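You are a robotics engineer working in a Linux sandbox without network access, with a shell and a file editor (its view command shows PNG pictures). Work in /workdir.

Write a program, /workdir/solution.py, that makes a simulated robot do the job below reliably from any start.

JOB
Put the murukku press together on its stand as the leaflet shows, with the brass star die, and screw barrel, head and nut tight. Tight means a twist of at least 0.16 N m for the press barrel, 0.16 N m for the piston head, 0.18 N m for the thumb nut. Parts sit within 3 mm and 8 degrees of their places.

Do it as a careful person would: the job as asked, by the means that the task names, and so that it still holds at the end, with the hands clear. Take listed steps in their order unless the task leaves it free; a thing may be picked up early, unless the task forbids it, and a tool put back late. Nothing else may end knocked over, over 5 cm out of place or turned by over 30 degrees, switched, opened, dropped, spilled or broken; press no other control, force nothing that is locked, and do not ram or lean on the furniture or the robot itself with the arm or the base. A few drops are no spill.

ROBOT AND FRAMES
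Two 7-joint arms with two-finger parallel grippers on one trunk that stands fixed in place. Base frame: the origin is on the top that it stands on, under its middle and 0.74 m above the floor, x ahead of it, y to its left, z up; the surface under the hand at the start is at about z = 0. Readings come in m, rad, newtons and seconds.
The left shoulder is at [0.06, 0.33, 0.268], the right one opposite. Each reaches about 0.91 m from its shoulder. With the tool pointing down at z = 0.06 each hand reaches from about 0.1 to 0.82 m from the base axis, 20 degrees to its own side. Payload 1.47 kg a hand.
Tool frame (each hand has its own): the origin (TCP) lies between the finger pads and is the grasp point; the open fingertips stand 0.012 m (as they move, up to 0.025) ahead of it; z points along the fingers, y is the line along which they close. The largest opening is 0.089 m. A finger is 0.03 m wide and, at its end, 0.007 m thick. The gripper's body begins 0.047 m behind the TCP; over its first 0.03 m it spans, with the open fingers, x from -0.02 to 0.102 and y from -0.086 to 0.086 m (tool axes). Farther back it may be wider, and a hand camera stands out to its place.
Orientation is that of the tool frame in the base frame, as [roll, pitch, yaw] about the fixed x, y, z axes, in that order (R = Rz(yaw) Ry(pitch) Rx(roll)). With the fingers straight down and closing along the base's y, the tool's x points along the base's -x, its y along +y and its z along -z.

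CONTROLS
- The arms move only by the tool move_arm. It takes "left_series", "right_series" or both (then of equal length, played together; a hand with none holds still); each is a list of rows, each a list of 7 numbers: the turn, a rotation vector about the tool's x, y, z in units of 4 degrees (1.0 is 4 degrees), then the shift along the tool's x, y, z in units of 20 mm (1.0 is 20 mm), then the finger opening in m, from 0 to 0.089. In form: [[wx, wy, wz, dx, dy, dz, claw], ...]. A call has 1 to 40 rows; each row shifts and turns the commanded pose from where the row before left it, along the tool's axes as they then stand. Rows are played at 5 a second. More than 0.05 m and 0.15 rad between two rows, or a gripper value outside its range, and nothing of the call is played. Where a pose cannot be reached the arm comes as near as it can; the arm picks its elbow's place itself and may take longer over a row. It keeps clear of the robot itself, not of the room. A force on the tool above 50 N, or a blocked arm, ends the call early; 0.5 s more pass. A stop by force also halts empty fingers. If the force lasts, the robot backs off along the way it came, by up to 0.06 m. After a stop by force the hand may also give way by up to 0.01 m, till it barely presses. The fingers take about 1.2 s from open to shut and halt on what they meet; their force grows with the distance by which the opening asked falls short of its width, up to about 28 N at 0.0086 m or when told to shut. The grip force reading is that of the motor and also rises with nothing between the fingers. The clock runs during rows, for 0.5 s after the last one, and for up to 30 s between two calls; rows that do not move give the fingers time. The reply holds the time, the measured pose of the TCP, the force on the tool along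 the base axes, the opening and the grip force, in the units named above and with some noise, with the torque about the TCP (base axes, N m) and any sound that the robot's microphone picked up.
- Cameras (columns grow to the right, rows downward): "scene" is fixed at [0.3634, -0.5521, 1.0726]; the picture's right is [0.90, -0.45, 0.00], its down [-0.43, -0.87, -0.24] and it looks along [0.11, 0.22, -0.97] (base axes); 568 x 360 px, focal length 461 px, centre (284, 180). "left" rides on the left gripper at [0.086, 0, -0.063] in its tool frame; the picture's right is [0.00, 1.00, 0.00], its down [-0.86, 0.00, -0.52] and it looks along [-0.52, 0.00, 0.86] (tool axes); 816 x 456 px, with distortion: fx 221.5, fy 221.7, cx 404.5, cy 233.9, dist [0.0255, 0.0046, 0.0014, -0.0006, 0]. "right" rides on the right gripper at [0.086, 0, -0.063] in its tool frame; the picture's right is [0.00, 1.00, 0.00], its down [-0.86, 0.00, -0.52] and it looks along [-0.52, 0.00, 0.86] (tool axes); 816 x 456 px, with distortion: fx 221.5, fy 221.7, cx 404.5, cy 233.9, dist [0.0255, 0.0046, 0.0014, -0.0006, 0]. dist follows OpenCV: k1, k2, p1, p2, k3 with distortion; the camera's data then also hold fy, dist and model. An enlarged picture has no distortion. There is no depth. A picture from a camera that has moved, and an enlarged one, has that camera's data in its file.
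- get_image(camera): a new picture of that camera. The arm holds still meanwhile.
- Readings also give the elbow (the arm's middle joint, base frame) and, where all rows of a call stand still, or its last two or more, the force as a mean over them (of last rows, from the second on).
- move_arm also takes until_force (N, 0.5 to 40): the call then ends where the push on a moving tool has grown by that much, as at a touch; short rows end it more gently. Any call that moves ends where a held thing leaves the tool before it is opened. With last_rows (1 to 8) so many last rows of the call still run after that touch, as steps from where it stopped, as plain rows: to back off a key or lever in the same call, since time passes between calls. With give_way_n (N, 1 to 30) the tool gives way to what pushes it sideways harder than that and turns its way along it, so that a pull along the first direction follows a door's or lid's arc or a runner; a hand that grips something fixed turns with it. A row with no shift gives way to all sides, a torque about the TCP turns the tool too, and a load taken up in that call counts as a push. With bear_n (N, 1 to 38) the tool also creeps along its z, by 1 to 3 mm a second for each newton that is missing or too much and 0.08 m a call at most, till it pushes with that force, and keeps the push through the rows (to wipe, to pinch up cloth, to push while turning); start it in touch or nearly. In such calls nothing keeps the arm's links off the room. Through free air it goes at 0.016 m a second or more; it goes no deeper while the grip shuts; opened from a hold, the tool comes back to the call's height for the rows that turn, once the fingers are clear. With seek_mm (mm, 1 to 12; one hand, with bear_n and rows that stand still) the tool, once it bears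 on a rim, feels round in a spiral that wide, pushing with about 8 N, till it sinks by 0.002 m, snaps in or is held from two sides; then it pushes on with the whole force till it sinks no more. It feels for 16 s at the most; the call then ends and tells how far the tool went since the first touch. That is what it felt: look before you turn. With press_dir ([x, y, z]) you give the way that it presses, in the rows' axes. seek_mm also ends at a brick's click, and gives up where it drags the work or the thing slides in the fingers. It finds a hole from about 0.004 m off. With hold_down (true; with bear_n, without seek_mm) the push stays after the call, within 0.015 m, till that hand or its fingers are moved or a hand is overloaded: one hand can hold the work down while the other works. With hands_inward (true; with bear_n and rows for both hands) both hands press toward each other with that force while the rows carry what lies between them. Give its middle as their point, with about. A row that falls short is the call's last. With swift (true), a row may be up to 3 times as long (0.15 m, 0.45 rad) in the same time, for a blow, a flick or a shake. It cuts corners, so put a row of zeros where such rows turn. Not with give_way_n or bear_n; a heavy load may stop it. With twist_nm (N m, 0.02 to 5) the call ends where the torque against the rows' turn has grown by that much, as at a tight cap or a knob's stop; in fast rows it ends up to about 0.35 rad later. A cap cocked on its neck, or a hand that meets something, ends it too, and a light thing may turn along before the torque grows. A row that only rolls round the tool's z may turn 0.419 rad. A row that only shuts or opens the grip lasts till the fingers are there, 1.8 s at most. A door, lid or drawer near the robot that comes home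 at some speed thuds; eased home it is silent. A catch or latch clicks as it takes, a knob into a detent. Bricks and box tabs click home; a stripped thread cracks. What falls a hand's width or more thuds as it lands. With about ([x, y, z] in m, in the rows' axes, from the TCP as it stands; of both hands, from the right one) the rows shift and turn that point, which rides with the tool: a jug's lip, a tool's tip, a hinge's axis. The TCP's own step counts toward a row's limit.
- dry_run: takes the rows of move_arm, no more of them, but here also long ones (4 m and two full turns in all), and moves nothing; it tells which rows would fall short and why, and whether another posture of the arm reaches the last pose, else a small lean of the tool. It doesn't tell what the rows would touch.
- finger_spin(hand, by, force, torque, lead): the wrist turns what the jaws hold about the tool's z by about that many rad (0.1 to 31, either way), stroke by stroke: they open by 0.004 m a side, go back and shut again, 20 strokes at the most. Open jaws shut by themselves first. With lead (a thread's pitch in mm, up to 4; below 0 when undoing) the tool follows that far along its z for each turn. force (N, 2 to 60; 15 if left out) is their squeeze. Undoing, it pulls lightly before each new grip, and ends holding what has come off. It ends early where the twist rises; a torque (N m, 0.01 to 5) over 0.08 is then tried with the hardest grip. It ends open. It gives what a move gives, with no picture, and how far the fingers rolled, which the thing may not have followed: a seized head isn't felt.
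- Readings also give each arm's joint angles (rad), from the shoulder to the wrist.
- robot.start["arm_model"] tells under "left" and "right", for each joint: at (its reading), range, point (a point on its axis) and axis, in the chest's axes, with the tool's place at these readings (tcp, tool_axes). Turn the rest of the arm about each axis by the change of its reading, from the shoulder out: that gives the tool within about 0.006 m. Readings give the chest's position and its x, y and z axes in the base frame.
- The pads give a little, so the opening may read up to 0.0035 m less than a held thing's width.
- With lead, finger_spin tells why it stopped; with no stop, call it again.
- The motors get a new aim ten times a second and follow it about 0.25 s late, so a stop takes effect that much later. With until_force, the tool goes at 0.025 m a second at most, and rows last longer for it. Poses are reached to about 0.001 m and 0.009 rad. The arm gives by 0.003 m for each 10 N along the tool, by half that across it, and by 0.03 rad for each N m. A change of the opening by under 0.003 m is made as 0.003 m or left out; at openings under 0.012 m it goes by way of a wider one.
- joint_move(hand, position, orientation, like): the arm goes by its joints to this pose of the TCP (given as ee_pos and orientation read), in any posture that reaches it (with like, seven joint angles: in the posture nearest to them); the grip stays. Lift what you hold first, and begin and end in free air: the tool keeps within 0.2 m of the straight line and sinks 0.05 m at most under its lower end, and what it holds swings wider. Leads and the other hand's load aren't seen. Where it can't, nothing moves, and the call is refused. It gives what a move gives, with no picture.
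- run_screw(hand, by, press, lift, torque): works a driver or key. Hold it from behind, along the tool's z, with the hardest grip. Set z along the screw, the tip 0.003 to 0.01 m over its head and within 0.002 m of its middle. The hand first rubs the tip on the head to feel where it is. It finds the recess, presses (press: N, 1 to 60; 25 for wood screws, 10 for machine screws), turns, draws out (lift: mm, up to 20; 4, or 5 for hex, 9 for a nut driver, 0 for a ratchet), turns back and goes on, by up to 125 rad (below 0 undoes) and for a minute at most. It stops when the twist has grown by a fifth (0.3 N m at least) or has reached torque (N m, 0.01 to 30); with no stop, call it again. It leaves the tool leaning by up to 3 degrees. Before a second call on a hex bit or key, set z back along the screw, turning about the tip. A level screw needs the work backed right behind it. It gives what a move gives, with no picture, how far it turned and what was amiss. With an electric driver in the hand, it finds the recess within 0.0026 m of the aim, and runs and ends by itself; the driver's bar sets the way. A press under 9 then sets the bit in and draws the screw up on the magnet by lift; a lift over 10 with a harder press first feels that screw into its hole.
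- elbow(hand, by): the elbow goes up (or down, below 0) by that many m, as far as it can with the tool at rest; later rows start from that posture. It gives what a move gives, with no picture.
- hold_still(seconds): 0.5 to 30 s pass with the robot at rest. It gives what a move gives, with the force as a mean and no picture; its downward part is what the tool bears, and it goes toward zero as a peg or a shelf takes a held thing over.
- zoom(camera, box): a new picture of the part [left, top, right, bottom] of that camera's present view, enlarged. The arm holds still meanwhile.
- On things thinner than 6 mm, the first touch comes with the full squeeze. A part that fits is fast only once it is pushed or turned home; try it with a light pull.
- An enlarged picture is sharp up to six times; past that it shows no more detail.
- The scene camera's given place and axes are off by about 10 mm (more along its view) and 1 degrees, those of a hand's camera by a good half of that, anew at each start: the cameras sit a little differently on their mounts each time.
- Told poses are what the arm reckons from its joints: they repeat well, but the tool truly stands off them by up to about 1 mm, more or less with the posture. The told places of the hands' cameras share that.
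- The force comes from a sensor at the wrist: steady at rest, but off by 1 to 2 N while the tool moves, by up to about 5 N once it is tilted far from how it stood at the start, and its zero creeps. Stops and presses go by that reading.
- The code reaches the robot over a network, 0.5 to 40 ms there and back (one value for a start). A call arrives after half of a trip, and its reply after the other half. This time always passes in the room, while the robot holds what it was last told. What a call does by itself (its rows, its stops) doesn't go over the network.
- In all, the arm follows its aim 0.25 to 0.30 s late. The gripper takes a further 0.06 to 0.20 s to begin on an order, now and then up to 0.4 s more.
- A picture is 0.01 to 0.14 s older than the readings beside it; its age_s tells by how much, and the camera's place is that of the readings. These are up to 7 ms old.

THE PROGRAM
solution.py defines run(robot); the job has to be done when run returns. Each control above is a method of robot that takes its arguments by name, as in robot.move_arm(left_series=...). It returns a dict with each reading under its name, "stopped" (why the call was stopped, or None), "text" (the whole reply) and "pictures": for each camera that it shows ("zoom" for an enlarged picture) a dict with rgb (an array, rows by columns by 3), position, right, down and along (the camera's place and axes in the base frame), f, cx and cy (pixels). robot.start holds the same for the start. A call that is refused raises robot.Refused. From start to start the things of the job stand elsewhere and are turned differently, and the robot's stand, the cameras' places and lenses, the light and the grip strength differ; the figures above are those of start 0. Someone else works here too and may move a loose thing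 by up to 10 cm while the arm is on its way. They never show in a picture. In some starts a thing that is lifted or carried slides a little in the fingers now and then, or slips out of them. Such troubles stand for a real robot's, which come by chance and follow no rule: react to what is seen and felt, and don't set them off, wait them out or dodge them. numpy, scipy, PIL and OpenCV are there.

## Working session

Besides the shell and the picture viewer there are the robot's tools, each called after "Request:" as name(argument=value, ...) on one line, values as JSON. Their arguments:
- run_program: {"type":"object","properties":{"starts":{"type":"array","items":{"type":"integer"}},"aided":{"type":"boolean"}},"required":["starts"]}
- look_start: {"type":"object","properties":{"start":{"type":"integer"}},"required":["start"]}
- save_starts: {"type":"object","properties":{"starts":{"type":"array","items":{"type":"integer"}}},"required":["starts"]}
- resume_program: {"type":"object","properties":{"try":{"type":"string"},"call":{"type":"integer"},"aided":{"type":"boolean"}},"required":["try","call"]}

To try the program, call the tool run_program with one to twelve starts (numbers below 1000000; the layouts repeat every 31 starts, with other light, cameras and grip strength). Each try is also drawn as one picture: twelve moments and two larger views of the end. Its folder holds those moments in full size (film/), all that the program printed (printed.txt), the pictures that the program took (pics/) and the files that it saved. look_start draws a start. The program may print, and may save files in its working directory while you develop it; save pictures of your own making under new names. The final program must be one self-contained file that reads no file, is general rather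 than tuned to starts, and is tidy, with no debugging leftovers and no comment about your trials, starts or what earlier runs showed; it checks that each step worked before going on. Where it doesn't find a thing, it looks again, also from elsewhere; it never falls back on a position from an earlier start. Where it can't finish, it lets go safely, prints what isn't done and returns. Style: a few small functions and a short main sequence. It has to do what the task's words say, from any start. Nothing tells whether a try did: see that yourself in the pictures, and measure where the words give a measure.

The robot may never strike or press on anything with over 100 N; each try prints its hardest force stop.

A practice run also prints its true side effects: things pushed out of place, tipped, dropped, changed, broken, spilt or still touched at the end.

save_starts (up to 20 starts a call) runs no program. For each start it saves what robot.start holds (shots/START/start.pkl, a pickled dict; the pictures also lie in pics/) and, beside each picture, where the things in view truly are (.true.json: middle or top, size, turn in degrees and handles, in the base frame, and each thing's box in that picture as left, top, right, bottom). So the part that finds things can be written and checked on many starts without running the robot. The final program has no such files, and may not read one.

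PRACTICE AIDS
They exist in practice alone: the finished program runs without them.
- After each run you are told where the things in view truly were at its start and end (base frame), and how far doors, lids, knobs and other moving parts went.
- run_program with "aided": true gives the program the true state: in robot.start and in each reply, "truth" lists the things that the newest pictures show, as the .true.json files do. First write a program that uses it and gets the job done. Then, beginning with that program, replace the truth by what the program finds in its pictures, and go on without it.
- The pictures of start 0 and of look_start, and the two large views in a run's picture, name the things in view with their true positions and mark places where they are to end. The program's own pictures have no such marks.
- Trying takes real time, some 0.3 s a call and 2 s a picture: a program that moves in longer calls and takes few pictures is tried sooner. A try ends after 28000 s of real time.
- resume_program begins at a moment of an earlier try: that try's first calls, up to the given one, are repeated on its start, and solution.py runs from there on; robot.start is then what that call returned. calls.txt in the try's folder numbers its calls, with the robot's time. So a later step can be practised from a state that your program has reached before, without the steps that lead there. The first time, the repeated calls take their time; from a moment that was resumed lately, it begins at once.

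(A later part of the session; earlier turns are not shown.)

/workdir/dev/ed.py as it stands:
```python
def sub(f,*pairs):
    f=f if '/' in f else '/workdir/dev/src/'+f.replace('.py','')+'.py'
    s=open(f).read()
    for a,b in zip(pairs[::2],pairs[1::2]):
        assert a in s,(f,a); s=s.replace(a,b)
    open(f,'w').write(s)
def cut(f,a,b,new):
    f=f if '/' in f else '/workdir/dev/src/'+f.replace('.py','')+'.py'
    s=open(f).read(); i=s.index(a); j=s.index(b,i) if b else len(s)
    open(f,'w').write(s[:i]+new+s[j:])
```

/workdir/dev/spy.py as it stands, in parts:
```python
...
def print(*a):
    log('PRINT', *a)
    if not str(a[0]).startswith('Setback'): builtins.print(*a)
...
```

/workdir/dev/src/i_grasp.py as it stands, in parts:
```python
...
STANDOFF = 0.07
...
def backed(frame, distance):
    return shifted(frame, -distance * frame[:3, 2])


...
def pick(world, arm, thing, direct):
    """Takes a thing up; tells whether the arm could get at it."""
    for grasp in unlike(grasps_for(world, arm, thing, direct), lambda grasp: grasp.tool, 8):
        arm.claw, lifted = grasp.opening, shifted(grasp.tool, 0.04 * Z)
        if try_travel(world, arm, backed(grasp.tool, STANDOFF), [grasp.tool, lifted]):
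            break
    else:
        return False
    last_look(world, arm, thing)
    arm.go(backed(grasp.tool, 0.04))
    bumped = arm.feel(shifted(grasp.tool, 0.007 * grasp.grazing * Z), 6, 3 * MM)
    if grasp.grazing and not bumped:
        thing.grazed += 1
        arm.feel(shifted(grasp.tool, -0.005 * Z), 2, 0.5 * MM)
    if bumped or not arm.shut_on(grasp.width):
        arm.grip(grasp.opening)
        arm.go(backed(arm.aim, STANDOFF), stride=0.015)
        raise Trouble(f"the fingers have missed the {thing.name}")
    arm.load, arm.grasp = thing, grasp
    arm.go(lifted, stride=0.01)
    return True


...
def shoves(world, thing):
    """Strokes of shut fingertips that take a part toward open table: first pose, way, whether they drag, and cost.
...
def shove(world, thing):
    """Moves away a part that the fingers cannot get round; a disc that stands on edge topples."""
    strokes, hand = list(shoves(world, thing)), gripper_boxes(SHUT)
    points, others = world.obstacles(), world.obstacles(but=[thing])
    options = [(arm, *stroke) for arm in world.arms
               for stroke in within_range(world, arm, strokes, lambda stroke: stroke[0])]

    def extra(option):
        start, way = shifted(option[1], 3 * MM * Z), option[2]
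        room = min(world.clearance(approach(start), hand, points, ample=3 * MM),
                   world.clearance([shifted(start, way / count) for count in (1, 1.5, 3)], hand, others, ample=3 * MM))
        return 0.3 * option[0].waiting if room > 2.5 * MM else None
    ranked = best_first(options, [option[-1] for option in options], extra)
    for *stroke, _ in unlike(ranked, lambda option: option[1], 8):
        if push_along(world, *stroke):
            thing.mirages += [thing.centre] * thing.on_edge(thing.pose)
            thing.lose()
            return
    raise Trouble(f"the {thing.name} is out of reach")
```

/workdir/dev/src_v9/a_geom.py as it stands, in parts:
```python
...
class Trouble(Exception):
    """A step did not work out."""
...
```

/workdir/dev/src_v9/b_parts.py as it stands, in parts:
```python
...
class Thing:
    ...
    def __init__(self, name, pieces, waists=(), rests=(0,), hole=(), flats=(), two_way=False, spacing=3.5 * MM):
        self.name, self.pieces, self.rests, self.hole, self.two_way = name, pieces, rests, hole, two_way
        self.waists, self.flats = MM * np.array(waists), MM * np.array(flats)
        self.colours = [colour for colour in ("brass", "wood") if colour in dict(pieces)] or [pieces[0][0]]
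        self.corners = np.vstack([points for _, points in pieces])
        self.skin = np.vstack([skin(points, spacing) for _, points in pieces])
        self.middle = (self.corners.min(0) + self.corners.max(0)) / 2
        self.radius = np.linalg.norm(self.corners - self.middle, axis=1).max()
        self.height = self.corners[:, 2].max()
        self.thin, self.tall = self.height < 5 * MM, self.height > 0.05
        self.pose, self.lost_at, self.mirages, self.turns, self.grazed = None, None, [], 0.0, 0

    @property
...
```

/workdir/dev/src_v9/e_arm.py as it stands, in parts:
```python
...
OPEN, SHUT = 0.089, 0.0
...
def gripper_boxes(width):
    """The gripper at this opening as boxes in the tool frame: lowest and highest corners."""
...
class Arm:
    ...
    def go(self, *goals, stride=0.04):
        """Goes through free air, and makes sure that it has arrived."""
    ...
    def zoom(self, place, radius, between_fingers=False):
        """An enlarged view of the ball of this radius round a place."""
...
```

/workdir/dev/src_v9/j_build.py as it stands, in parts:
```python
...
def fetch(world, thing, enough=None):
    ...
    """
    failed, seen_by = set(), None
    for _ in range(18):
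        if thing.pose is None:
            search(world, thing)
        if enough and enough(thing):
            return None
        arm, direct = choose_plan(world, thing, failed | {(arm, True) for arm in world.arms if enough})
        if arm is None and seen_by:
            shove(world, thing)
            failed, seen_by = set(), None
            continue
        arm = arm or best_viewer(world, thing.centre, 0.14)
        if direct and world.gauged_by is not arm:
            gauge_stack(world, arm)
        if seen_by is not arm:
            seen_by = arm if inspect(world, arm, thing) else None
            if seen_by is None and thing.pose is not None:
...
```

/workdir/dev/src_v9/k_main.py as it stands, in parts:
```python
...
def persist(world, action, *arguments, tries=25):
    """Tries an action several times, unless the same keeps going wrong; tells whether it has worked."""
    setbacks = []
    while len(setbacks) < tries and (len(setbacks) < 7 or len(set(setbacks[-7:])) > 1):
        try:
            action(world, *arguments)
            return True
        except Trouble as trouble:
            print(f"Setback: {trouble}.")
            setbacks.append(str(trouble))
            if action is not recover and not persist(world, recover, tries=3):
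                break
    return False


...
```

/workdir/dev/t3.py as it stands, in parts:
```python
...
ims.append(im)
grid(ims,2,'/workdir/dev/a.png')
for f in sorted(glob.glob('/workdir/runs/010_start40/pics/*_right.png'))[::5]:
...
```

```bash
cd /workdir; n=$(grep -n "last_look washer 1.00 \[-0.0007" /tmp/l.txt | cut -d: -f1); sed -n "$n,+16p" /tmp/l.txt | cut -c1-230; echo ...; n=$(grep -n "last_look washer nan" /tmp/l.txt | cut -d: -f1); sed -n "$((n-5)),\$p" /tmp/l.txt | cut -c1-230 | grep -v "^  = \|^> " | head -70
```

```text
    fit last_look washer 1.00 [-0.0007  0.0028  0.     -0.      0.     -0.0019]
  #198 l {'n': 1} t=1409 p=[ 0.3119 -0.1367  0.0656] tilt=24.9 yaw=111 f=[ 0.   0.4 -0.1]  w=0.0297 g=0 
  #199 l {'n': 12, 'until_force': 6} t=1412 p=[ 0.306  -0.1212  0.0353] tilt=24.9 yaw=111 f=[0.1 0.3 0. ]  w=0.0297 g=0 
  #200 l {'n': 24, 'until_force': 2} t=1416 p=[ 0.3056 -0.1211  0.029 ] tilt=24.9 yaw=111 f=[0.1 0.2 0.3]  w=0.0297 g=0 stopped in row 14 (left hand): FORCE
  #201 l {'n': 1} t=1417 p=[ 0.3055 -0.1212  0.0293] tilt=24.9 yaw=111 f=[-0.5  0.2  0.8]  w=0.0208 g=28 
  #202 l {'n': 5} t=1418 p=[ 0.3052 -0.1213  0.069 ] tilt=25.3 yaw=111 f=[ 0.   0.3 -0.2]  w=0.0208 g=28 
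  #204 l {'n': 14} t=1422 p=[ 0.2469 -0.0737  0.2203] tilt=19.0 yaw=160 f=[0.1 0.3 0. ]  w=0.0000 g=23 heard: thud | stopped in row 14 (left hand): the held thing left the tool
PRINT Setback: the left arm was stopped: stopped in row 14 (left hand): the held thing left the tool
> recover
  #205 l {'n': 1} t=1423 p=[ 0.2469 -0.0737  0.2202] tilt=19.0 yaw=160 f=[0.2 0.1 0.2]  w=0.0000 g=23 
  #206 l {'n': 1} t=1424 p=[ 0.2469 -0.0737  0.2202] tilt=19.0 yaw=160 f=[0.2 0.2 0.2]  w=0.0300 g=0 
  #207 l {'n': 5} t=1426 p=[ 0.2681 -0.0818  0.286 ] tilt=19.0 yaw=160 f=[0.2 0.4 0.2]  w=0.0300 g=0 
> search washer
  #209 r {'n': 6} t=1428 p=[ 0.3016 -0.3956  0.5499] tilt=0.1 yaw=165 f=[-0.3  1.6  0.2]  w=0.0888 g=0 
  #211 l {'n': 6} t=1431 p=[ 0.3363 -0.1476  0.2699] tilt=0.0 yaw=150 f=[0.3 0.5 0.3]  w=0.0888 g=0 
  #214 l {'n': 10} t=1434 p=[ 0.3078 -0.1306  0.2701] tilt=0.3 yaw=90 f=[0.3 0.3 0.6]  w=0.0888 g=0 
  #215 l {'n': 12} t=1437 p=[ 0.2686 -0.1086  0.27  ] tilt=0.1 yaw=10 f=[0.4 0.5 0.4]  w=0.0888 g=0 
...
  #252 r {'n': 13} t=1489 p=[ 0.3623 -0.04    0.1248] tilt=10.9 yaw=-155 f=[-0.2  1.5  0.1]  w=0.0297 g=0 
  #253 r {'n': 1} t=1490 p=[ 0.3621 -0.0399  0.1239] tilt=11.3 yaw=-155 f=[0.  1.4 0.2]  w=0.0297 g=0 
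  #254 r {'n': 16} t=1494 p=[ 0.3494 -0.0435  0.1015] tilt=21.9 yaw=-54 f=[-0.3  1.5  0.3]  w=0.0297 g=0 
  #255 r {'n': 9} t=1496 p=[ 0.3561 -0.0509  0.091 ] tilt=25.4 yaw=-6 f=[-0.2  1.5  0.6]  w=0.0297 g=0 
    fit last_look washer nan [0. 0. 0. 0. 0. 0.]
  #257 r {'n': 1} t=1497 p=[ 0.3684 -0.0525  0.0641] tilt=25.4 yaw=-6 f=[-0.3  1.4  0.5]  w=0.0297 g=0 
  #258 r {'n': 12, 'until_force': 6} t=1500 p=[ 0.3848 -0.0538  0.0354] tilt=25.4 yaw=-6 f=[-1.7  1.8  2.1]  w=0.0297 g=0 
  #259 r {'n': 24, 'until_force': 2} t=1501 p=[ 0.3844 -0.0535  0.0344] tilt=25.4 yaw=-6 f=[-1.   1.2  1. ]  w=0.0297 g=0 stopped in row 4 (right hand): FORCE
  #260 r {'n': 1} t=1503 p=[ 0.3848 -0.0543  0.0344] tilt=25.4 yaw=-6 f=[-0.3  1.5  0.5]  w=0.0000 g=23 
  #261 r {'n': 1} t=1505 p=[ 0.3847 -0.0542  0.0344] tilt=25.4 yaw=-6 f=[-0.3  1.4  0.9]  w=0.0300 g=0 
  #262 r {'n': 5} t=1506 p=[ 0.3555 -0.0509  0.0973] tilt=25.4 yaw=-6 f=[-0.2  1.5  0.4]  w=0.0300 g=0 
< TROUBLE in pick washer : the fingers have missed the washer
PRINT Setback: the fingers have missed the washer.
  #263 r {'n': 1} t=1507 p=[ 0.3559 -0.0506  0.0973] tilt=25.4 yaw=-6 f=[-0.2  1.4  0.4]  w=0.0300 g=0 
  #264 r {'n': 4} t=1509 p=[ 0.3341 -0.0491  0.1431] tilt=25.4 yaw=-6 f=[-0.1  1.4  0.5]  w=0.0300 g=0 
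  #266 r {'n': 10} t=1513 p=[ 0.3864 -0.0542  0.1402] tilt=0.4 yaw=-45 f=[-0.2  1.3  0.4]  w=0.0884 g=0 
  #269 r {'n': 11} t=1516 p=[ 0.3275 -0.1034  0.1403] tilt=0.6 yaw=-99 f=[-0.4  1.   0.5]  w=0.0884 g=0 
  #270 r {'n': 12} t=1519 p=[ 0.3273 -0.1039  0.14  ] tilt=0.5 yaw=-171 f=[-0.4  1.2  0.3]  w=0.0884 g=0 
  #271 r {'n': 11} t=1522 p=[ 0.3865 -0.0545  0.1401] tilt=0.3 yaw=135 f=[-0.4  1.2  0.5]  w=0.0884 g=0 
  #274 r {'n': 10} t=1527 p=[ 0.3587 -0.0585  0.1019] tilt=28.1 yaw=173 f=[-0.3  1.2  0.8]  w=0.0300 g=0 
  #275 r {'n': 4} t=1528 p=[ 0.3499 -0.0601  0.0898] tilt=30.1 yaw=-171 f=[-0.4  1.2  0.9]  w=0.0300 g=0 
    fit last_look washer 1.00 [-0.0008 -0.0003 -0.     -0.     -0.      0.0258]
  #277 r {'n': 1} t=1529 p=[ 0.3655 -0.057   0.0629] tilt=30.0 yaw=-171 f=[-0.4  1.3  0.8]  w=0.0300 g=0 
  #278 r {'n': 12, 'until_force': 6} t=1532 p=[ 0.3842 -0.0536  0.0363] tilt=30.0 yaw=-171 f=[-1.2  0.8  2.3]  w=0.0300 g=0 
  #279 r {'n': 24, 'until_force': 2} t=1533 p=[ 0.384  -0.054   0.0362] tilt=29.9 yaw=-171 f=[-1.   1.2  1.6]  w=0.0300 g=0 stopped in row 3 (right hand): FORCE
  #280 r {'n': 1} t=1534 p=[ 0.384  -0.0539  0.0361] tilt=29.9 yaw=-171 f=[-0.2  1.2  0.9]  w=0.0000 g=22 
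  #281 r {'n': 1} t=1536 p=[ 0.3847 -0.0549  0.0364] tilt=29.9 yaw=-171 f=[-0.6  1.5  1.1]  w=0.0300 g=0 
  #282 r {'n': 5} t=1537 p=[ 0.3501 -0.0602  0.0967] tilt=29.9 yaw=-171 f=[-0.4  1.1  0.7]  w=0.0300 g=0 
< TROUBLE in pick washer : the fingers have missed the washer
PRINT Setback: the fingers have missed the washer.
  #283 r {'n': 1} t=1538 p=[ 0.3504 -0.06    0.0968] tilt=30.0 yaw=-171 f=[-0.5  1.1  0.8]  w=0.0300 g=0 
  #284 r {'n': 4} t=1539 p=[ 0.3257 -0.0642  0.1404] tilt=30.0 yaw=-171 f=[-0.5  1.   0.9]  w=0.0300 g=0 
PRINT FAILED washer
```

```bash
cd /workdir; python - <<'EOF'
import sys; sys.path.insert(0, 'dev')
from ed import *
sub('b_parts', "        self.pose, self.lost_at, self.mirages, self.turns, self.grazed = None, None, [], 0.0, 0\n",
 "        self.pose, self.lost_at, self.mirages = None, None, []\n        self.turns, self.grazed, self.missed = 0.0, 0, 0\n")
sub('i_grasp', '''        arm.go(backed(arm.aim, STANDOFF), stride=0.015)
        raise Trouble(f"the fingers have missed the {thing.name}")
    arm.load, arm.grasp = thing, grasp
''', '''        arm.go(backed(arm.aim, STANDOFF), stride=0.015)
        thing.missed += 1
        raise Trouble(f"the fingers have missed the {thing.name}")
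    arm.load, arm.grasp, thing.missed = thing, grasp, 0
''', '''    strokes, hand = list(shoves(world, thing)), gripper_boxes(SHUT)
''', '''    strokes, hand, thing.missed = list(shoves(world, thing)), gripper_boxes(SHUT), 0
''')
sub('j_build', "        if arm is None and seen_by:\n", "        if seen_by and (arm is None or thing.missed > 2):\n")
sub('k_main', "(len(setbacks) < 7 or len(set(setbacks[-7:])) > 1)", "(len(setbacks) < 10 or len(set(setbacks[-10:])) > 1)")
EOF
python - <<'EOF'
import glob, json, os, numpy as np, cv2
np.set_printoptions(precision=3, suppress=True)
fs = sorted(glob.glob('/workdir/runs/061_start237/pics/*zoom.png'), key=lambda f: int(os.path.basename(f).split('_')[0]))
print(len(fs)); tiles = []
for f in fs[16:]:
    im = cv2.imread(f); h, w = im.shape[:2]; t = cv2.resize(im[:, (w-h)//2:(w+h)//2], (100, 100), interpolation=cv2.INTER_AREA); cv2.putText(t, os.path.basename(f).split('_')[0], (2, 12), 0, 0.45, (0, 0, 255), 1); tiles.append(t)
while len(tiles) % 16: tiles.append(0 * tiles[0])
cv2.imwrite('/workdir/dev/a.png', np.vstack([np.hstack(tiles[i:i+16]) for i in range(0, len(tiles), 16)]))
EOF
```

```text
101
```

View /workdir/dev/a.png

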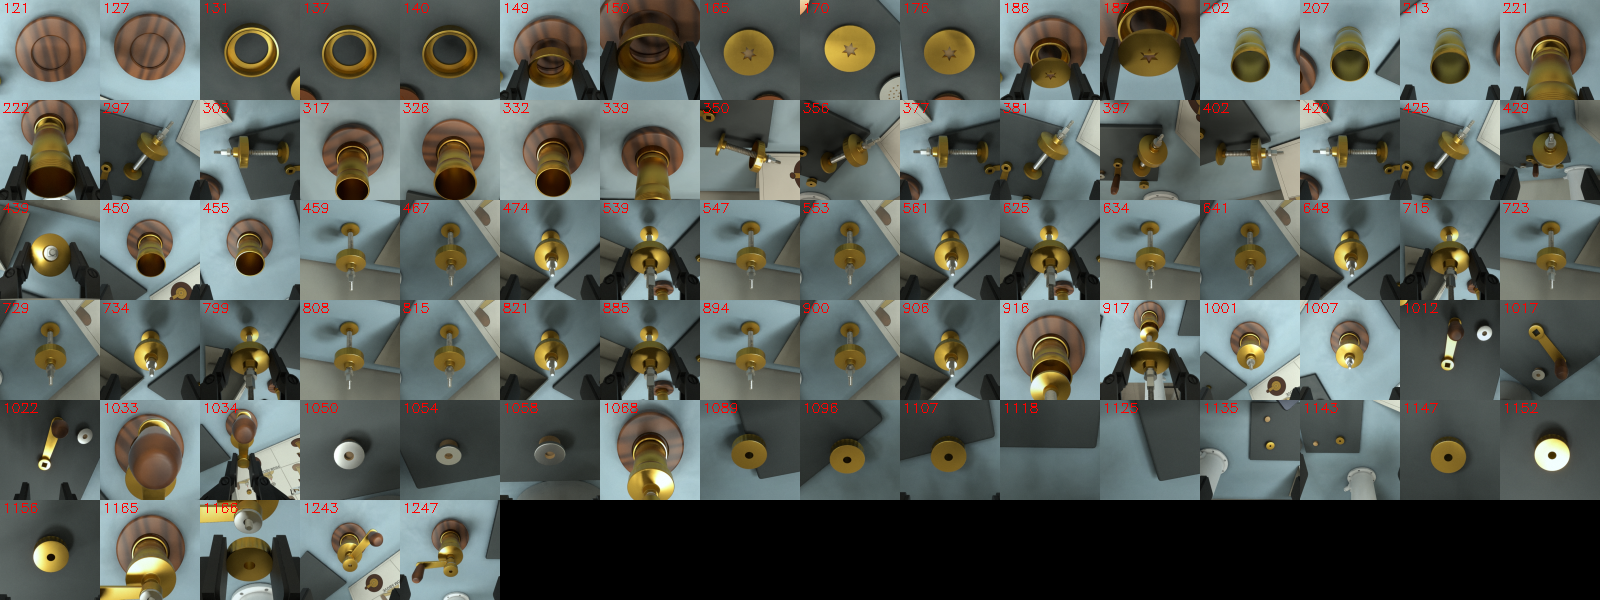

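```bash
cd /workdir; wc -l dev/src/*.py; diff -r dev/src_v9 dev/src | head -300
```

```text
   132 dev/src/a_geom.py
    77 dev/src/b_parts.py
   101 dev/src/c_view.py
   141 dev/src/d_fit.py
   237 dev/src/e_arm.py
   211 dev/src/f_world.py
   208 dev/src/g_find.py
   232 dev/src/h_look.py
   294 dev/src/i_grasp.py
   445 dev/src/j_build.py
    67 dev/src/k_main.py
  2145 total
diff -r dev/src_v9/b_parts.py dev/src/b_parts.py
23c23,24
<         self.pose, self.lost_at, self.mirages, self.turns, self.grazed = None, None, [], 0.0, 0
---
>         self.pose, self.lost_at, self.mirages = None, None, []
>         self.turns, self.grazed, self.missed = 0.0, 0, 0
diff -r dev/src_v9/i_grasp.py dev/src/i_grasp.py
6a7
> LEANS = [pitch * Y for pitch in (-0.9, -0.45, 0, 0.45, 0.9)] + [roll * X for roll in (-0.7, -0.35, 0.35, 0.7)]
165a167
>         thing.missed += 1
167c169
<     arm.load, arm.grasp = thing, grasp
---
>     arm.load, arm.grasp, thing.missed = thing, grasp, 0
238c240,243
<     """Strokes of shut fingertips that push a part toward open table: the first pose, the way, and the cost."""
---
>     """Strokes of shut fingertips that take a part toward open table: first pose, way, whether they drag, and cost.
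> 
>     They push the part from behind, or drag a low one by its top.
>     """
242,243c247
<     for heading in YAWS[::2]:
<         ahead = level(heading)
---
>     for ahead in map(level, YAWS[::2]):
248,253c252,259
<             rear = body[np.argmin(body @ ahead)] - thing.centre
<             for yaw, pitch, back in itertools.product(YAWS[::2], (-0.9, -0.45, 0, 0.45, 0.9), (0.013, 0.025)):
<                 axes = turn(yaw * Z) @ turn(pitch * Y) @ DOWN
<                 place = thing.centre * (1, 1, 0) + (rear @ ahead - back) * ahead
<                 edge = axes @ (-0.015 * np.sign(pitch), 0, finger_tip(SHUT))
<                 yield pose(place + height * Z - edge, axes), (back + 0.035) * ahead, cost + pitch ** 2 + 20 * back
---
>             rear = ((body - thing.centre) @ ahead).min()
>             touches = [((rear - back) * ahead + height * Z, back + 0.035, False, 20 * back) for back in (0.013, 0.025)]
>             touches += [(-0.4 * rear * ahead + thing.top * Z, 0.04, True, 1.5)] * int(thing.top - low < 0.02)
>             for yaw, lean, (place, way, drags, more) in itertools.product(YAWS[::2], LEANS, touches):
>                 axes = turn(yaw * Z) @ turn(lean) @ DOWN
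>                 edge = axes @ (-0.015 * np.sign(lean[1]), -0.0075 * np.sign(lean[0]), finger_tip(SHUT))
>                 start = pose(thing.centre * (1, 1, 0) + place - edge, axes)
>                 yield start, way * ahead, drags, cost + lean @ lean + more + 0.5 * abs(lean[0])
256,257c262,263
< def push_along(world, arm, start, way):
<     """Sets the shut fingertips down at a pose and pushes along a way; tells whether the arm got there."""
---
> def push_along(world, arm, start, way, drags=False):
>     """Sets the shut fingertips down at a pose and pushes or drags along a way; tells whether the arm got there."""
263,264c269,272
<     arm.feel(shifted(arm.aim, way), 6, 2 * MM)
<     arm.go(shifted(arm.aim, -3 * MM * unit(way)), backed(arm.aim, STANDOFF), stride=0.015)
---
>     if drags:
>         arm.roll(0, wait=5, bear_n=4)
>     arm.move(shifted(arm.aim, way), stride=2 * MM, **{"bear_n": 4} if drags else {"until_force": 6})
>     arm.go(shifted(arm.aim, 3 * MM * (Z if drags else -unit(way))), backed(arm.aim, STANDOFF), stride=0.015)
269,270c277,278
<     """Pushes away a part that the fingers cannot get round; a disc that stands on edge topples."""
<     strokes, hand = list(shoves(world, thing)), gripper_boxes(SHUT)
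---
>     """Moves away a part that the fingers cannot get round; a disc that stands on edge topples."""
>     strokes, hand, thing.missed = list(shoves(world, thing)), gripper_boxes(SHUT), 0
280,282c288,290
<     ranked = best_first(options, [option[3] for option in options], extra)
<     for arm, start, way, _ in unlike(ranked, lambda option: option[1], 8):
<         if push_along(world, arm, start, way):
---
>     ranked = best_first(options, [option[-1] for option in options], extra)
>     for *stroke, _ in unlike(ranked, lambda option: option[1], 8):
>         if push_along(world, *stroke):
diff -r dev/src_v9/j_build.py dev/src/j_build.py
79c79
<         if arm is None and seen_by:
---
>         if seen_by and (arm is None or thing.missed > 2):
diff -r dev/src_v9/k_main.py dev/src/k_main.py
43c43
<     while len(setbacks) < tries and (len(setbacks) < 7 or len(set(setbacks[-7:])) > 1):
---
>     while len(setbacks) < tries and (len(setbacks) < 10 or len(set(setbacks[-10:])) > 1):
```

```bash
cd /workdir; cat dev/src/j_build.py
```

```text
# ---------------------------------------------------------------- working at the press

PALM = 0.047
HOPS = np.vstack([circle(1.2 * MM * count, count=max(1, 6 * count)) for count in range(4)])

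# The height of each part's foot: where it meets the press if it is off the axis, where it first rests, and at home.
HEIGHTS = {"ring": (0.022, 0.017, 0.017), "star die": (0.040, 0.0365, 0.020), "barrel": (0.033, 0.029, 0.0226),
           "head": (0.1176, 0.042, 0.035), "crank": (0.166, 0.151, 0.142), "washer": (0.166, 0.156, 0.154),
           "nut": (0.166, 0.163, 0.157)}


def sweep(world, arm, tool, opening, rise, ignoring=()):
    """The longest clockwise run of poses that a hand can take round the press, at this pose and above it."""
    axis = pose(world.axis)
    frames = [axis @ pose(axes=turn(-yaw * Z)) @ inverse(axis) @ tool for yaw in YAWS]
    points = world.obstacles(but=[arm.load, world.stack[0], *ignoring])
    out = np.linalg.norm((points - world.axis)[:, :2], axis=1)
    points, hand = points[(out > 0.032) & (out < 0.35)], gripper_boxes(opening)
    fine = world.reaches(arm, frames) & world.reaches(arm, [shifted(frame, rise * Z) for frame in frames])
    fine = [ok and world.clearance([frame], hand, points) > 6 * MM for frame, ok in zip(frames, fine)]
    runs = [list(run) for ok, run in itertools.groupby(range(2 * len(fine)), lambda i: fine[i % len(fine)]) if ok]
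    return [frames[index % len(frames)] for index in max(runs, key=len, default=[])[:len(frames) - 3]]


def builders(world):
    """The arms that can work over the stand from above; failing that, the nearer one."""
    tool = from_above(world.axis + 0.07 * Z, 0)
    able = [arm for arm in world.arms if len(sweep(world, arm, tool, 0.05, 0.19, world.located())) > 8]
    return able or [min(world.arms, key=lambda arm: np.linalg.norm(arm.chain.shoulder - world.axis))]


def builder(world):
    """The arm that has measured where the press stands; if that is in doubt, it is measured anew."""
    if world.gauged_by is None:
        gauge_stack(world, builders(world)[0])
    return world.gauged_by


def middle_first(frames):
    return [frames[index] for index in sorted(range(len(frames)), key=lambda i: abs(i - len(frames) / 2 + 0.5))]


def go_over_press(world, arm, tools, rise):
    """Goes to a pose this far above the first of the tool poses that can be reached; returns that one."""
    for tool in unlike(enumerate(tools), lambda tool: tool, 8):
        if try_travel(world, arm, shifted(tool, rise * Z), [tool]):
            return tool
    raise NoRoom(f"the {arm.side} hand cannot get over the press")


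def choose_plan(world, thing, failed):
    """The arm to take a thing with, and whether that can put it straight onto the press."""
    for direct, arms in ((True, builders(world)), (False, world.arms)):
        costs = {arm: next(grasps_for(world, arm, thing, direct), [math.inf])[0] for arm in arms
                 if (arm, direct) not in failed}
        places = np.array([thing.centre, world.axis] if direct else [thing.centre])
        for arm in costs:
            stretch = np.linalg.norm((places - arm.chain.shoulder)[:, :2], axis=1).max()
            costs[arm] += 4 * max(0, stretch - 0.58)
        if min(costs.values(), default=math.inf) < math.inf:
            return min(costs, key=costs.get), direct
    return None, False


def fetch(world, thing, enough=None):
    """Gets a part into a hand that can put it onto the press; first sets it upright or nearer, if need be.

    Given a test for what is enough, it only sets the part down anew till that is met.
    """
    failed, seen_by = set(), None
    for _ in range(18):
        if thing.pose is None:
            search(world, thing)
        if enough and enough(thing):
            return None
        arm, direct = choose_plan(world, thing, failed | {(arm, True) for arm in world.arms if enough})
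        if seen_by and (arm is None or thing.missed > 2):
            shove(world, thing)
            failed, seen_by = set(), None
            continue
        arm = arm or best_viewer(world, thing.centre, 0.14)
        if direct and world.gauged_by is not arm:
            gauge_stack(world, arm)
        if seen_by is not arm:
            seen_by = arm if inspect(world, arm, thing) else None
            if seen_by is None and thing.pose is not None:
                failed.add((arm, direct))
        elif not pick(world, arm, thing, direct):
            failed.add((arm, direct))
        elif direct:
            return arm
        else:
            put_down(world, arm)
            failed, seen_by = set(), None
    raise Trouble(f"the {thing.name} is out of reach")


def stand_up(world, thing):
    """Sets a lying part on its end before it can roll away."""
    fetch(world, thing, enough=lambda part: abs(part.pose[2, 2]) > 0.9)


def clear_press(world, but):
    """Moves aside the loose parts that lie across the stand."""
    def is_clear(part):
        return np.linalg.norm((apply(part.pose, part.skin) - world.axis)[:, :2], axis=1).min() > 0.05
    for part in world.located(but=[but, *world.stack]):
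        if part.name in HEIGHTS:
            fetch(world, part, enough=is_clear)


def check_press(world, arm):
    """Makes sure, just before a part goes down, that the press is where it was measured."""
    thing = arm.load
    thing.pose = arm.pose @ arm.grasp.hold
    stand = world.stack[0]
    frame, match = fit(stand, stand.pose, [arm.zoom(stand.centre, 0.085)], RESTING, others=world.located(but=[stand]))
    if match < 0.35 or gap(frame, stand.pose) > 3.5 * MM:
        world.gauged_by = None
        raise Trouble("the stand has been moved")


def carry_to_press(world, thing, order=middle_first):
    """Fetches a part and holds it upright just over the press; gives the arm and the part's pose at first rest."""
    clear_press(world, thing)
    arm, (rim, rest, _) = fetch(world, thing), HEIGHTS[thing.name]
    rise = rim - rest + 0.02
    tools = sweep(world, arm, pose(world.axis + rest * Z) @ inverse(arm.grasp.hold), arm.grasp.opening, rise)
    frame = go_over_press(world, arm, order(tools), rise) @ arm.grasp.hold
    check_press(world, arm)
    look_in_hand(arm)
    arm.go(shifted(frame, rise * Z) @ inverse(arm.grasp.hold))
    return arm, frame


def foot_height(arm):
    return (arm.pose @ arm.grasp.hold)[2, 3]


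def touch_rim(arm, frame):
    """Learns how high the load sits in the fingers by setting it on the rim, just beside its place."""
    rim, rest, _ = HEIGHTS[arm.load.name]
    tool = shifted(frame, (rim - rest) * Z + 0.005 * arm.aim[:3, 1]) @ inverse(arm.grasp.hold)
    arm.go(shifted(tool, 0.02 * Z))
    touched = arm.feel(shifted(tool, -0.008 * Z), 3)
    sag = foot_height(arm) - rim
    if not touched or abs(sag) > 8 * MM:
        raise Trouble(f"the {arm.load.name} sits askew in the fingers")
    arm.grasp.hold = inverse(arm.pose) @ shifted(arm.pose @ arm.grasp.hold, -sag * Z)


def seat(world, arm, frame):
    """Lowers the load to its first rest, hopping round that place for as long as it stands on the rim."""
    rim, rest, home = HEIGHTS[arm.load.name]
    touch_rim(arm, frame)
    tool, end = frame @ inverse(arm.grasp.hold), max(home, rest - 0.01) - rest - 0.004
    seated = rest + min(3 * MM, (rim - rest) / 2) + 3 * MM * arm.load.thin
    for hop in HOPS[:19] if arm.load.tall else HOPS:
        raised = shifted(arm.aim, 3 * MM * Z)
        arm.go(raised, shifted(tool, hop + (raised[2, 3] - tool[2, 3]) * Z))
        arm.feel(shifted(tool, hop + max(rim - rest - 0.005, end) * Z), 2, 0.4 * MM)
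        for force in (3, 4, 5):
            if seated < foot_height(arm) < rim - 2.5 * MM:
                arm.feel(shifted(arm.aim, (rest + end - foot_height(arm)) * Z), force)
        if not arm.holds(arm.grasp.width):
            raise Trouble(f"the {arm.load.name} has slipped")
        if foot_height(arm) < seated:
            return
    world.gauged_by = None
    raise Trouble(f"the {arm.load.name} does not go into its place")


def add_to_stack(world, thing):
    heading = 0.0 if thing.pose is None else bearing(thing.pose[:3, 0])
    thing.pose, thing.turns = pose(world.axis + HEIGHTS[thing.name][2] * Z, turn(heading * Z)), 0.0
    world.stack.append(thing)


def leave_on_press(world, arm):
    thing = arm.load
    let_go(arm)
    add_to_stack(world, thing)


def lost_over_press(world, thing):
    return thing.pose is None and thing.lost_at is not None and np.linalg.norm((thing.lost_at - world.axis)[:2]) < 0.07


def spot_on_press(world, thing):
    """Looks whether a lost part has landed on the press; if so, notes its pose. The washer hides the crank's hub."""
    start = pose(world.axis + HEIGHTS[thing.name][1] * Z)
    top = max(start[2, 3] + thing.height, *(part.top for part in world.stack))
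    views = close_views(world, builder(world), apply(start, thing.middle * Z), thing.radius + 0.02, top)
    if thing.thin:
        hub = [("brass", 1.0, circle(0.0075, count=16))]
        frame, match = start, max((1 - agreement([view], hub, start[None])[0] for view in views), default=0)
    else:
        start = best_heading(thing, views, start[:3, 3])
        frame, match = fit(thing, start, views, others=neighbours(world, thing))
    if match > 0.6 and gap(frame, start) < 0.012:
        thing.pose = frame


def mount(world, thing):
    """Puts a part onto the press and lets go of it, unless it has fallen into its place."""
    if lost_over_press(world, thing):
        spot_on_press(world, thing)
        if thing.pose is not None and tilt_of(thing.pose) < 4 and thing.pose[2, 3] < HEIGHTS[thing.name][1] + 2.5 * MM:
            add_to_stack(world, thing)
            return
    arm, frame = carry_to_press(world, thing)
    seat(world, arm, frame)
    leave_on_press(world, arm)


def feel_top(world, expected):
    """The height at which the shut fingertips touch the press on its axis."""
    arm = builder(world)
    arm.claw, tip = SHUT, finger_tip(SHUT)
    tools = sweep(world, arm, from_above(world.axis + (expected + tip) * Z, 0), SHUT, 0.03)
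    tool = go_over_press(world, arm, sorted(tools, key=arm.off), 0.03)
    arm.go(shifted(tool, 0.017 * Z))
    arm.feel(shifted(tool, -0.008 * Z), 3)
    height = arm.pose[2, 3] - tip
    arm.go(shifted(tool, 0.04 * Z), stride=0.02)
    return height


def coax_die(world, heading):
    """Pushes a die that lies on the ring's rim toward the middle, and presses its edge down in case it is wedged."""
    rim = world.things["ring"].top + 1.2 * MM + finger_tip(SHUT)
    for yaw in (heading + math.pi / 2, heading - math.pi / 2):
        arm = builder(world)
        start = from_above(world.axis + rim * Z - 0.062 * level(heading), yaw)
        if push_along(world, arm, start, 0.03 * level(heading)):
            edge = shifted(start, 0.033 * level(heading))
            arm.go(shifted(edge, 0.012 * Z))
            arm.feel(shifted(edge, -0.006 * Z), 13, 0.4 * MM)
            arm.go(shifted(edge, 0.03 * Z), stride=0.01)
            break


def drop_die(world, die):
    """Lets the die fall into the ring from the ring's rim, and feels whether it lies flat in there."""
    if lost_over_press(world, die):
        add_to_stack(world, die)
    if die not in world.stack:
        arm, frame = carry_to_press(world, die)
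        arm.feel(shifted(frame, -0.006 * Z) @ inverse(arm.grasp.hold), 3)
        leave_on_press(world, arm)
    for heading in np.radians((0, 180, 90, 270, 45, 225)):
        above = feel_top(world, die.top) - die.top
        if abs(above) < 3 * MM:
            return
        if above < 0:
            break
        coax_die(world, heading)
    world.take_off(die)
    search(world, die)
    raise Trouble("the die does not lie in the ring")


def key_crank(world, crank):
    """Sets the crank on the square and turns it, bearing lightly, till it drops home."""
    def knob_away(tools):
        arm = world.gauged_by
        helper = unit((world.other(arm).chain.shoulder - world.axis) * (1, 1, 0))
        return sorted(tools[:-7] or tools[:1], key=lambda tool: (tool @ arm.grasp.hold)[:3, 0] @ turn(0.8 * Z) @ helper)
    if lost_over_press(world, crank):
        spot_on_press(world, crank)
    arm, frame = carry_to_press(world, crank, knob_away)
    seat(world, arm, frame)
    for angle in (1.75, -1.75, 1.75):
        if foot_height(arm) > HEIGHTS["crank"][2] + 3 * MM:
            arm.roll(angle, 0.05, wait=3, bear_n=4, twist_nm=0.06)
            arm.roll(0, wait=10, bear_n=6)
    if foot_height(arm) > HEIGHTS["crank"][2] + 3 * MM:
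        raise Trouble("the crank does not drop onto the square")
    leave_on_press(world, arm)


# ---------------------------------------------------------------- screwing

PITCHES = {"barrel": 2 * MM, "head": 2 * MM, "nut": MM}


def come_to_turn(world, height, opening, rise):
    """Brings the hand over the press, wound back for a stroke; gives the arm, its pose lower down, and the stroke."""
    arm, step = builder(world), YAWS[1]
    arm.claw = opening
    tools = sweep(world, arm, from_above(world.axis + height * Z, 0), opening, rise)
    start = go_over_press(world, arm, middle_first(tools), rise)
    here = next(index for index, tool in enumerate(tools) if tool is start)
    back, ahead = (next((count for count in range(len(way), 0, -2) if arm.can_go([start] + way[:count])), 0)
                   for way in (tools[:here][::-1], tools[here + 1:]))
    if back + ahead < 2:
        raise NoRoom(f"the {arm.side} hand has no room to turn")
    arm.roll(-back * step, wait=1)
    return arm, tools[here - back], (back + ahead) * step


def rolled(start, frame):
    """The clockwise angle from one pose of a hand that points down to another."""
    return (bearing(start[:3, 0]) - bearing(frame[:3, 0]) + 0.1) % math.tau - 0.1


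def wind_back(arm, start, opening):
    """Opens the fingers and rolls them back to the pose at which a stroke starts."""
    arm.grip(opening)
    angle = rolled(start, arm.aim)
    arm.go(start @ pose(axes=turn(angle * Z)))
    arm.roll(-angle, wait=1)


def run_down(world, thing):
    """Turns a part down its thread, stroke by stroke, till it bottoms."""
    (_, rest, home), (_, waist, width, depth) = HEIGHTS[thing.name], thing.waists[0]
    pitch, opening = PITCHES[thing.name], width + 0.012
    arm, start, stroke = come_to_turn(world, rest + waist - depth + finger_tip(width), opening, 0.04)
    if arm.feel(start, 6, 3 * MM):
        raise Trouble(f"the fingers do not get round the {thing.name}")
    stops, most = 0, thing.turns + (rest - home) / pitch + 3
    while stops < 2 and thing.turns < most:
        if not arm.shut_on(width):
            world.take_off(thing)
            raise Trouble(f"the {thing.name} is not on the press")
        stops = stops + 1 if arm.roll(stroke, 0.16, wait=3, bear_n=4, twist_nm=0.08) else 0
        thing.turns += rolled(start, arm.pose) / math.tau
        wind_back(arm, shifted(start, -min(thing.turns * pitch, rest - home) * Z), opening)
    arm.go(shifted(arm.aim, 0.04 * Z), stride=0.02)


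def twist_once(arm, start, stroke, opening, twist, **options):
    """Makes one slow stroke with the hardest grip; tells whether the twist has stopped it, and how far it went."""
    arm.grip(SHUT)
    if options:
        arm.roll(0, wait=10, **options)
    stopped, angle = arm.roll(stroke, 0.04, wait=2, twist_nm=twist, **options), rolled(start, arm.pose)
    wind_back(arm, start, opening)
    return stopped, angle


def twist_home(arm, start, stroke, opening, slack, twist, **options):
    """Turns on till the twist has been met twice; tells whether it has.

    The slack is the angle by which the whole press may turn along. Within it, the last twist has to come at once.
    """
    met, stroke = 0, min(stroke, 1.5)
    for _ in range(math.ceil((slack + 2.5) / stroke) + 2):
        stopped, angle = twist_once(arm, start, stroke, opening, twist, **options)
        met, slack = met + stopped, slack - angle
        if stopped and met > 1 and (angle < 0.3 or slack < 0):
            return True
    return False


def check_thread(world, thing, top):
    """Makes sure that a part is all the way down, and that it was its thread that took it there."""
    if top > thing.top + 2.5 * MM:
        raise Trouble(f"the {thing.name} does not run down its thread")
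    if thing.turns < 1.5:
        world.stack.remove(thing)
        if thing.name == "barrel":
            thing.pose = thing.flipped()
        raise Trouble(f"the thread of the {thing.name} has not taken")


def tighten_under_palm(world, thing):
    """Tightens a part while the palm bears on it, so that the ring cannot turn on the stand."""
    opening = thing.waists[0][2] + 0.008
    arm, start, stroke = come_to_turn(world, thing.top - PALM, opening, 0.08)
    arm.feel(shifted(start, 0.012 * Z), 6, 3 * MM)
    arm.feel(shifted(start, -0.005 * Z), 3)
    start = shifted(start, (arm.pose[2, 3] - start[2, 3] + MM) * Z)
    try:
        check_thread(world, thing, arm.pose[2, 3] + PALM)
        return any(twist_home(arm, start, stroke, opening, 0, 0.24, bear_n=push) for push in (14, 22))
    finally:
        arm.grip(opening)
        arm.go(shifted(arm.aim, 0.08 * Z), stride=0.02)


def screw_on(world, thing):
    """Puts a threaded part onto the press, runs it down and tightens it."""
    if thing not in world.stack:
        mount(world, thing)
    try:
        run_down(world, thing)
        if not (tighten_nut if thing.name == "nut" else tighten_under_palm)(world, thing):
            raise Trouble(f"the {thing.name} does not come tight")
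    finally:
        world.gauged_by = None


def blocking_poses(world, helper):
    """Poses in which shut fingers stand in the path of the crank's knob, each with the knob's way to them."""
    turner, knob, options = world.other(helper), bearing(world.things["crank"].pose[:3, 0]), []
    for yaw, pitch in itertools.product(YAWS, np.radians((-80, -65, -50, 65, 80))):
        axes = turn(yaw * Z) @ turn(pitch * Y) @ DOWN
        out = -unit(axes[:, 2] * (1, 1, 0))
        tool = pose(world.axis + 0.053 * out + 0.165 * Z - finger_tip(SHUT) * axes[:, 2], axes)
        way = (knob - bearing(out)) % math.tau
        crowding = 1 + out @ unit((turner.chain.shoulder - world.axis) * (1, 1, 0))
        options.append((tool, way, 0.08 * way + 0.5 * crowding + abs(abs(pitch) - 1.2) + 0.3 * (pitch > 0)))
    options = within_range(world, helper, options, lambda option: option[0])
    points, hand = world.obstacles(), gripper_boxes(SHUT)

    def extra(option):
        return 0 if world.clearance(approach(option[0]), hand, points) > 0.01 else None
    return unlike(best_first(options, [option[2] for option in options], extra), lambda option: option[0], 8)


def stop_steadying(world, helper):
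    helper.steadying = False
    make_way(world, helper, helper.aim)
    helper.go(backed(helper.aim, STANDOFF), stride=0.015)


def tighten_nut(world, nut):
    """Tightens the nut while the other hand blocks the crank, so that the press cannot turn along."""
    check_thread(world, nut, feel_top(world, nut.top))
    (_, waist, width, depth), helper = nut.waists[0], world.other(world.gauged_by)
    height, opening = nut.pose[2, 3] + waist - depth + finger_tip(width), width + 0.012
    gauge_stack(world, world.gauged_by)
    for tool, way, _ in blocking_poses(world, helper):
        helper.claw = SHUT
        if try_travel(world, helper, backed(tool, STANDOFF), [tool]):
            helper.steadying = True
            try:
                if helper.feel(tool, 3, 3 * MM):
                    continue
                arm, start, stroke = come_to_turn(world, height, opening, 0.04)
                tight = not arm.feel(start, 6, 3 * MM) and any(
                    twist_home(arm, start, stroke, opening, way + 1.3, twist) for twist in (0.25, 0.21))
                if tight:
                    twist_once(arm, start, min(stroke, 0.7), opening, 0.32)
                arm.go(shifted(arm.aim, 0.04 * Z), stride=0.02)
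                return tight
            except NoRoom:
                continue
            finally:
                stop_steadying(world, helper)
    return False
```

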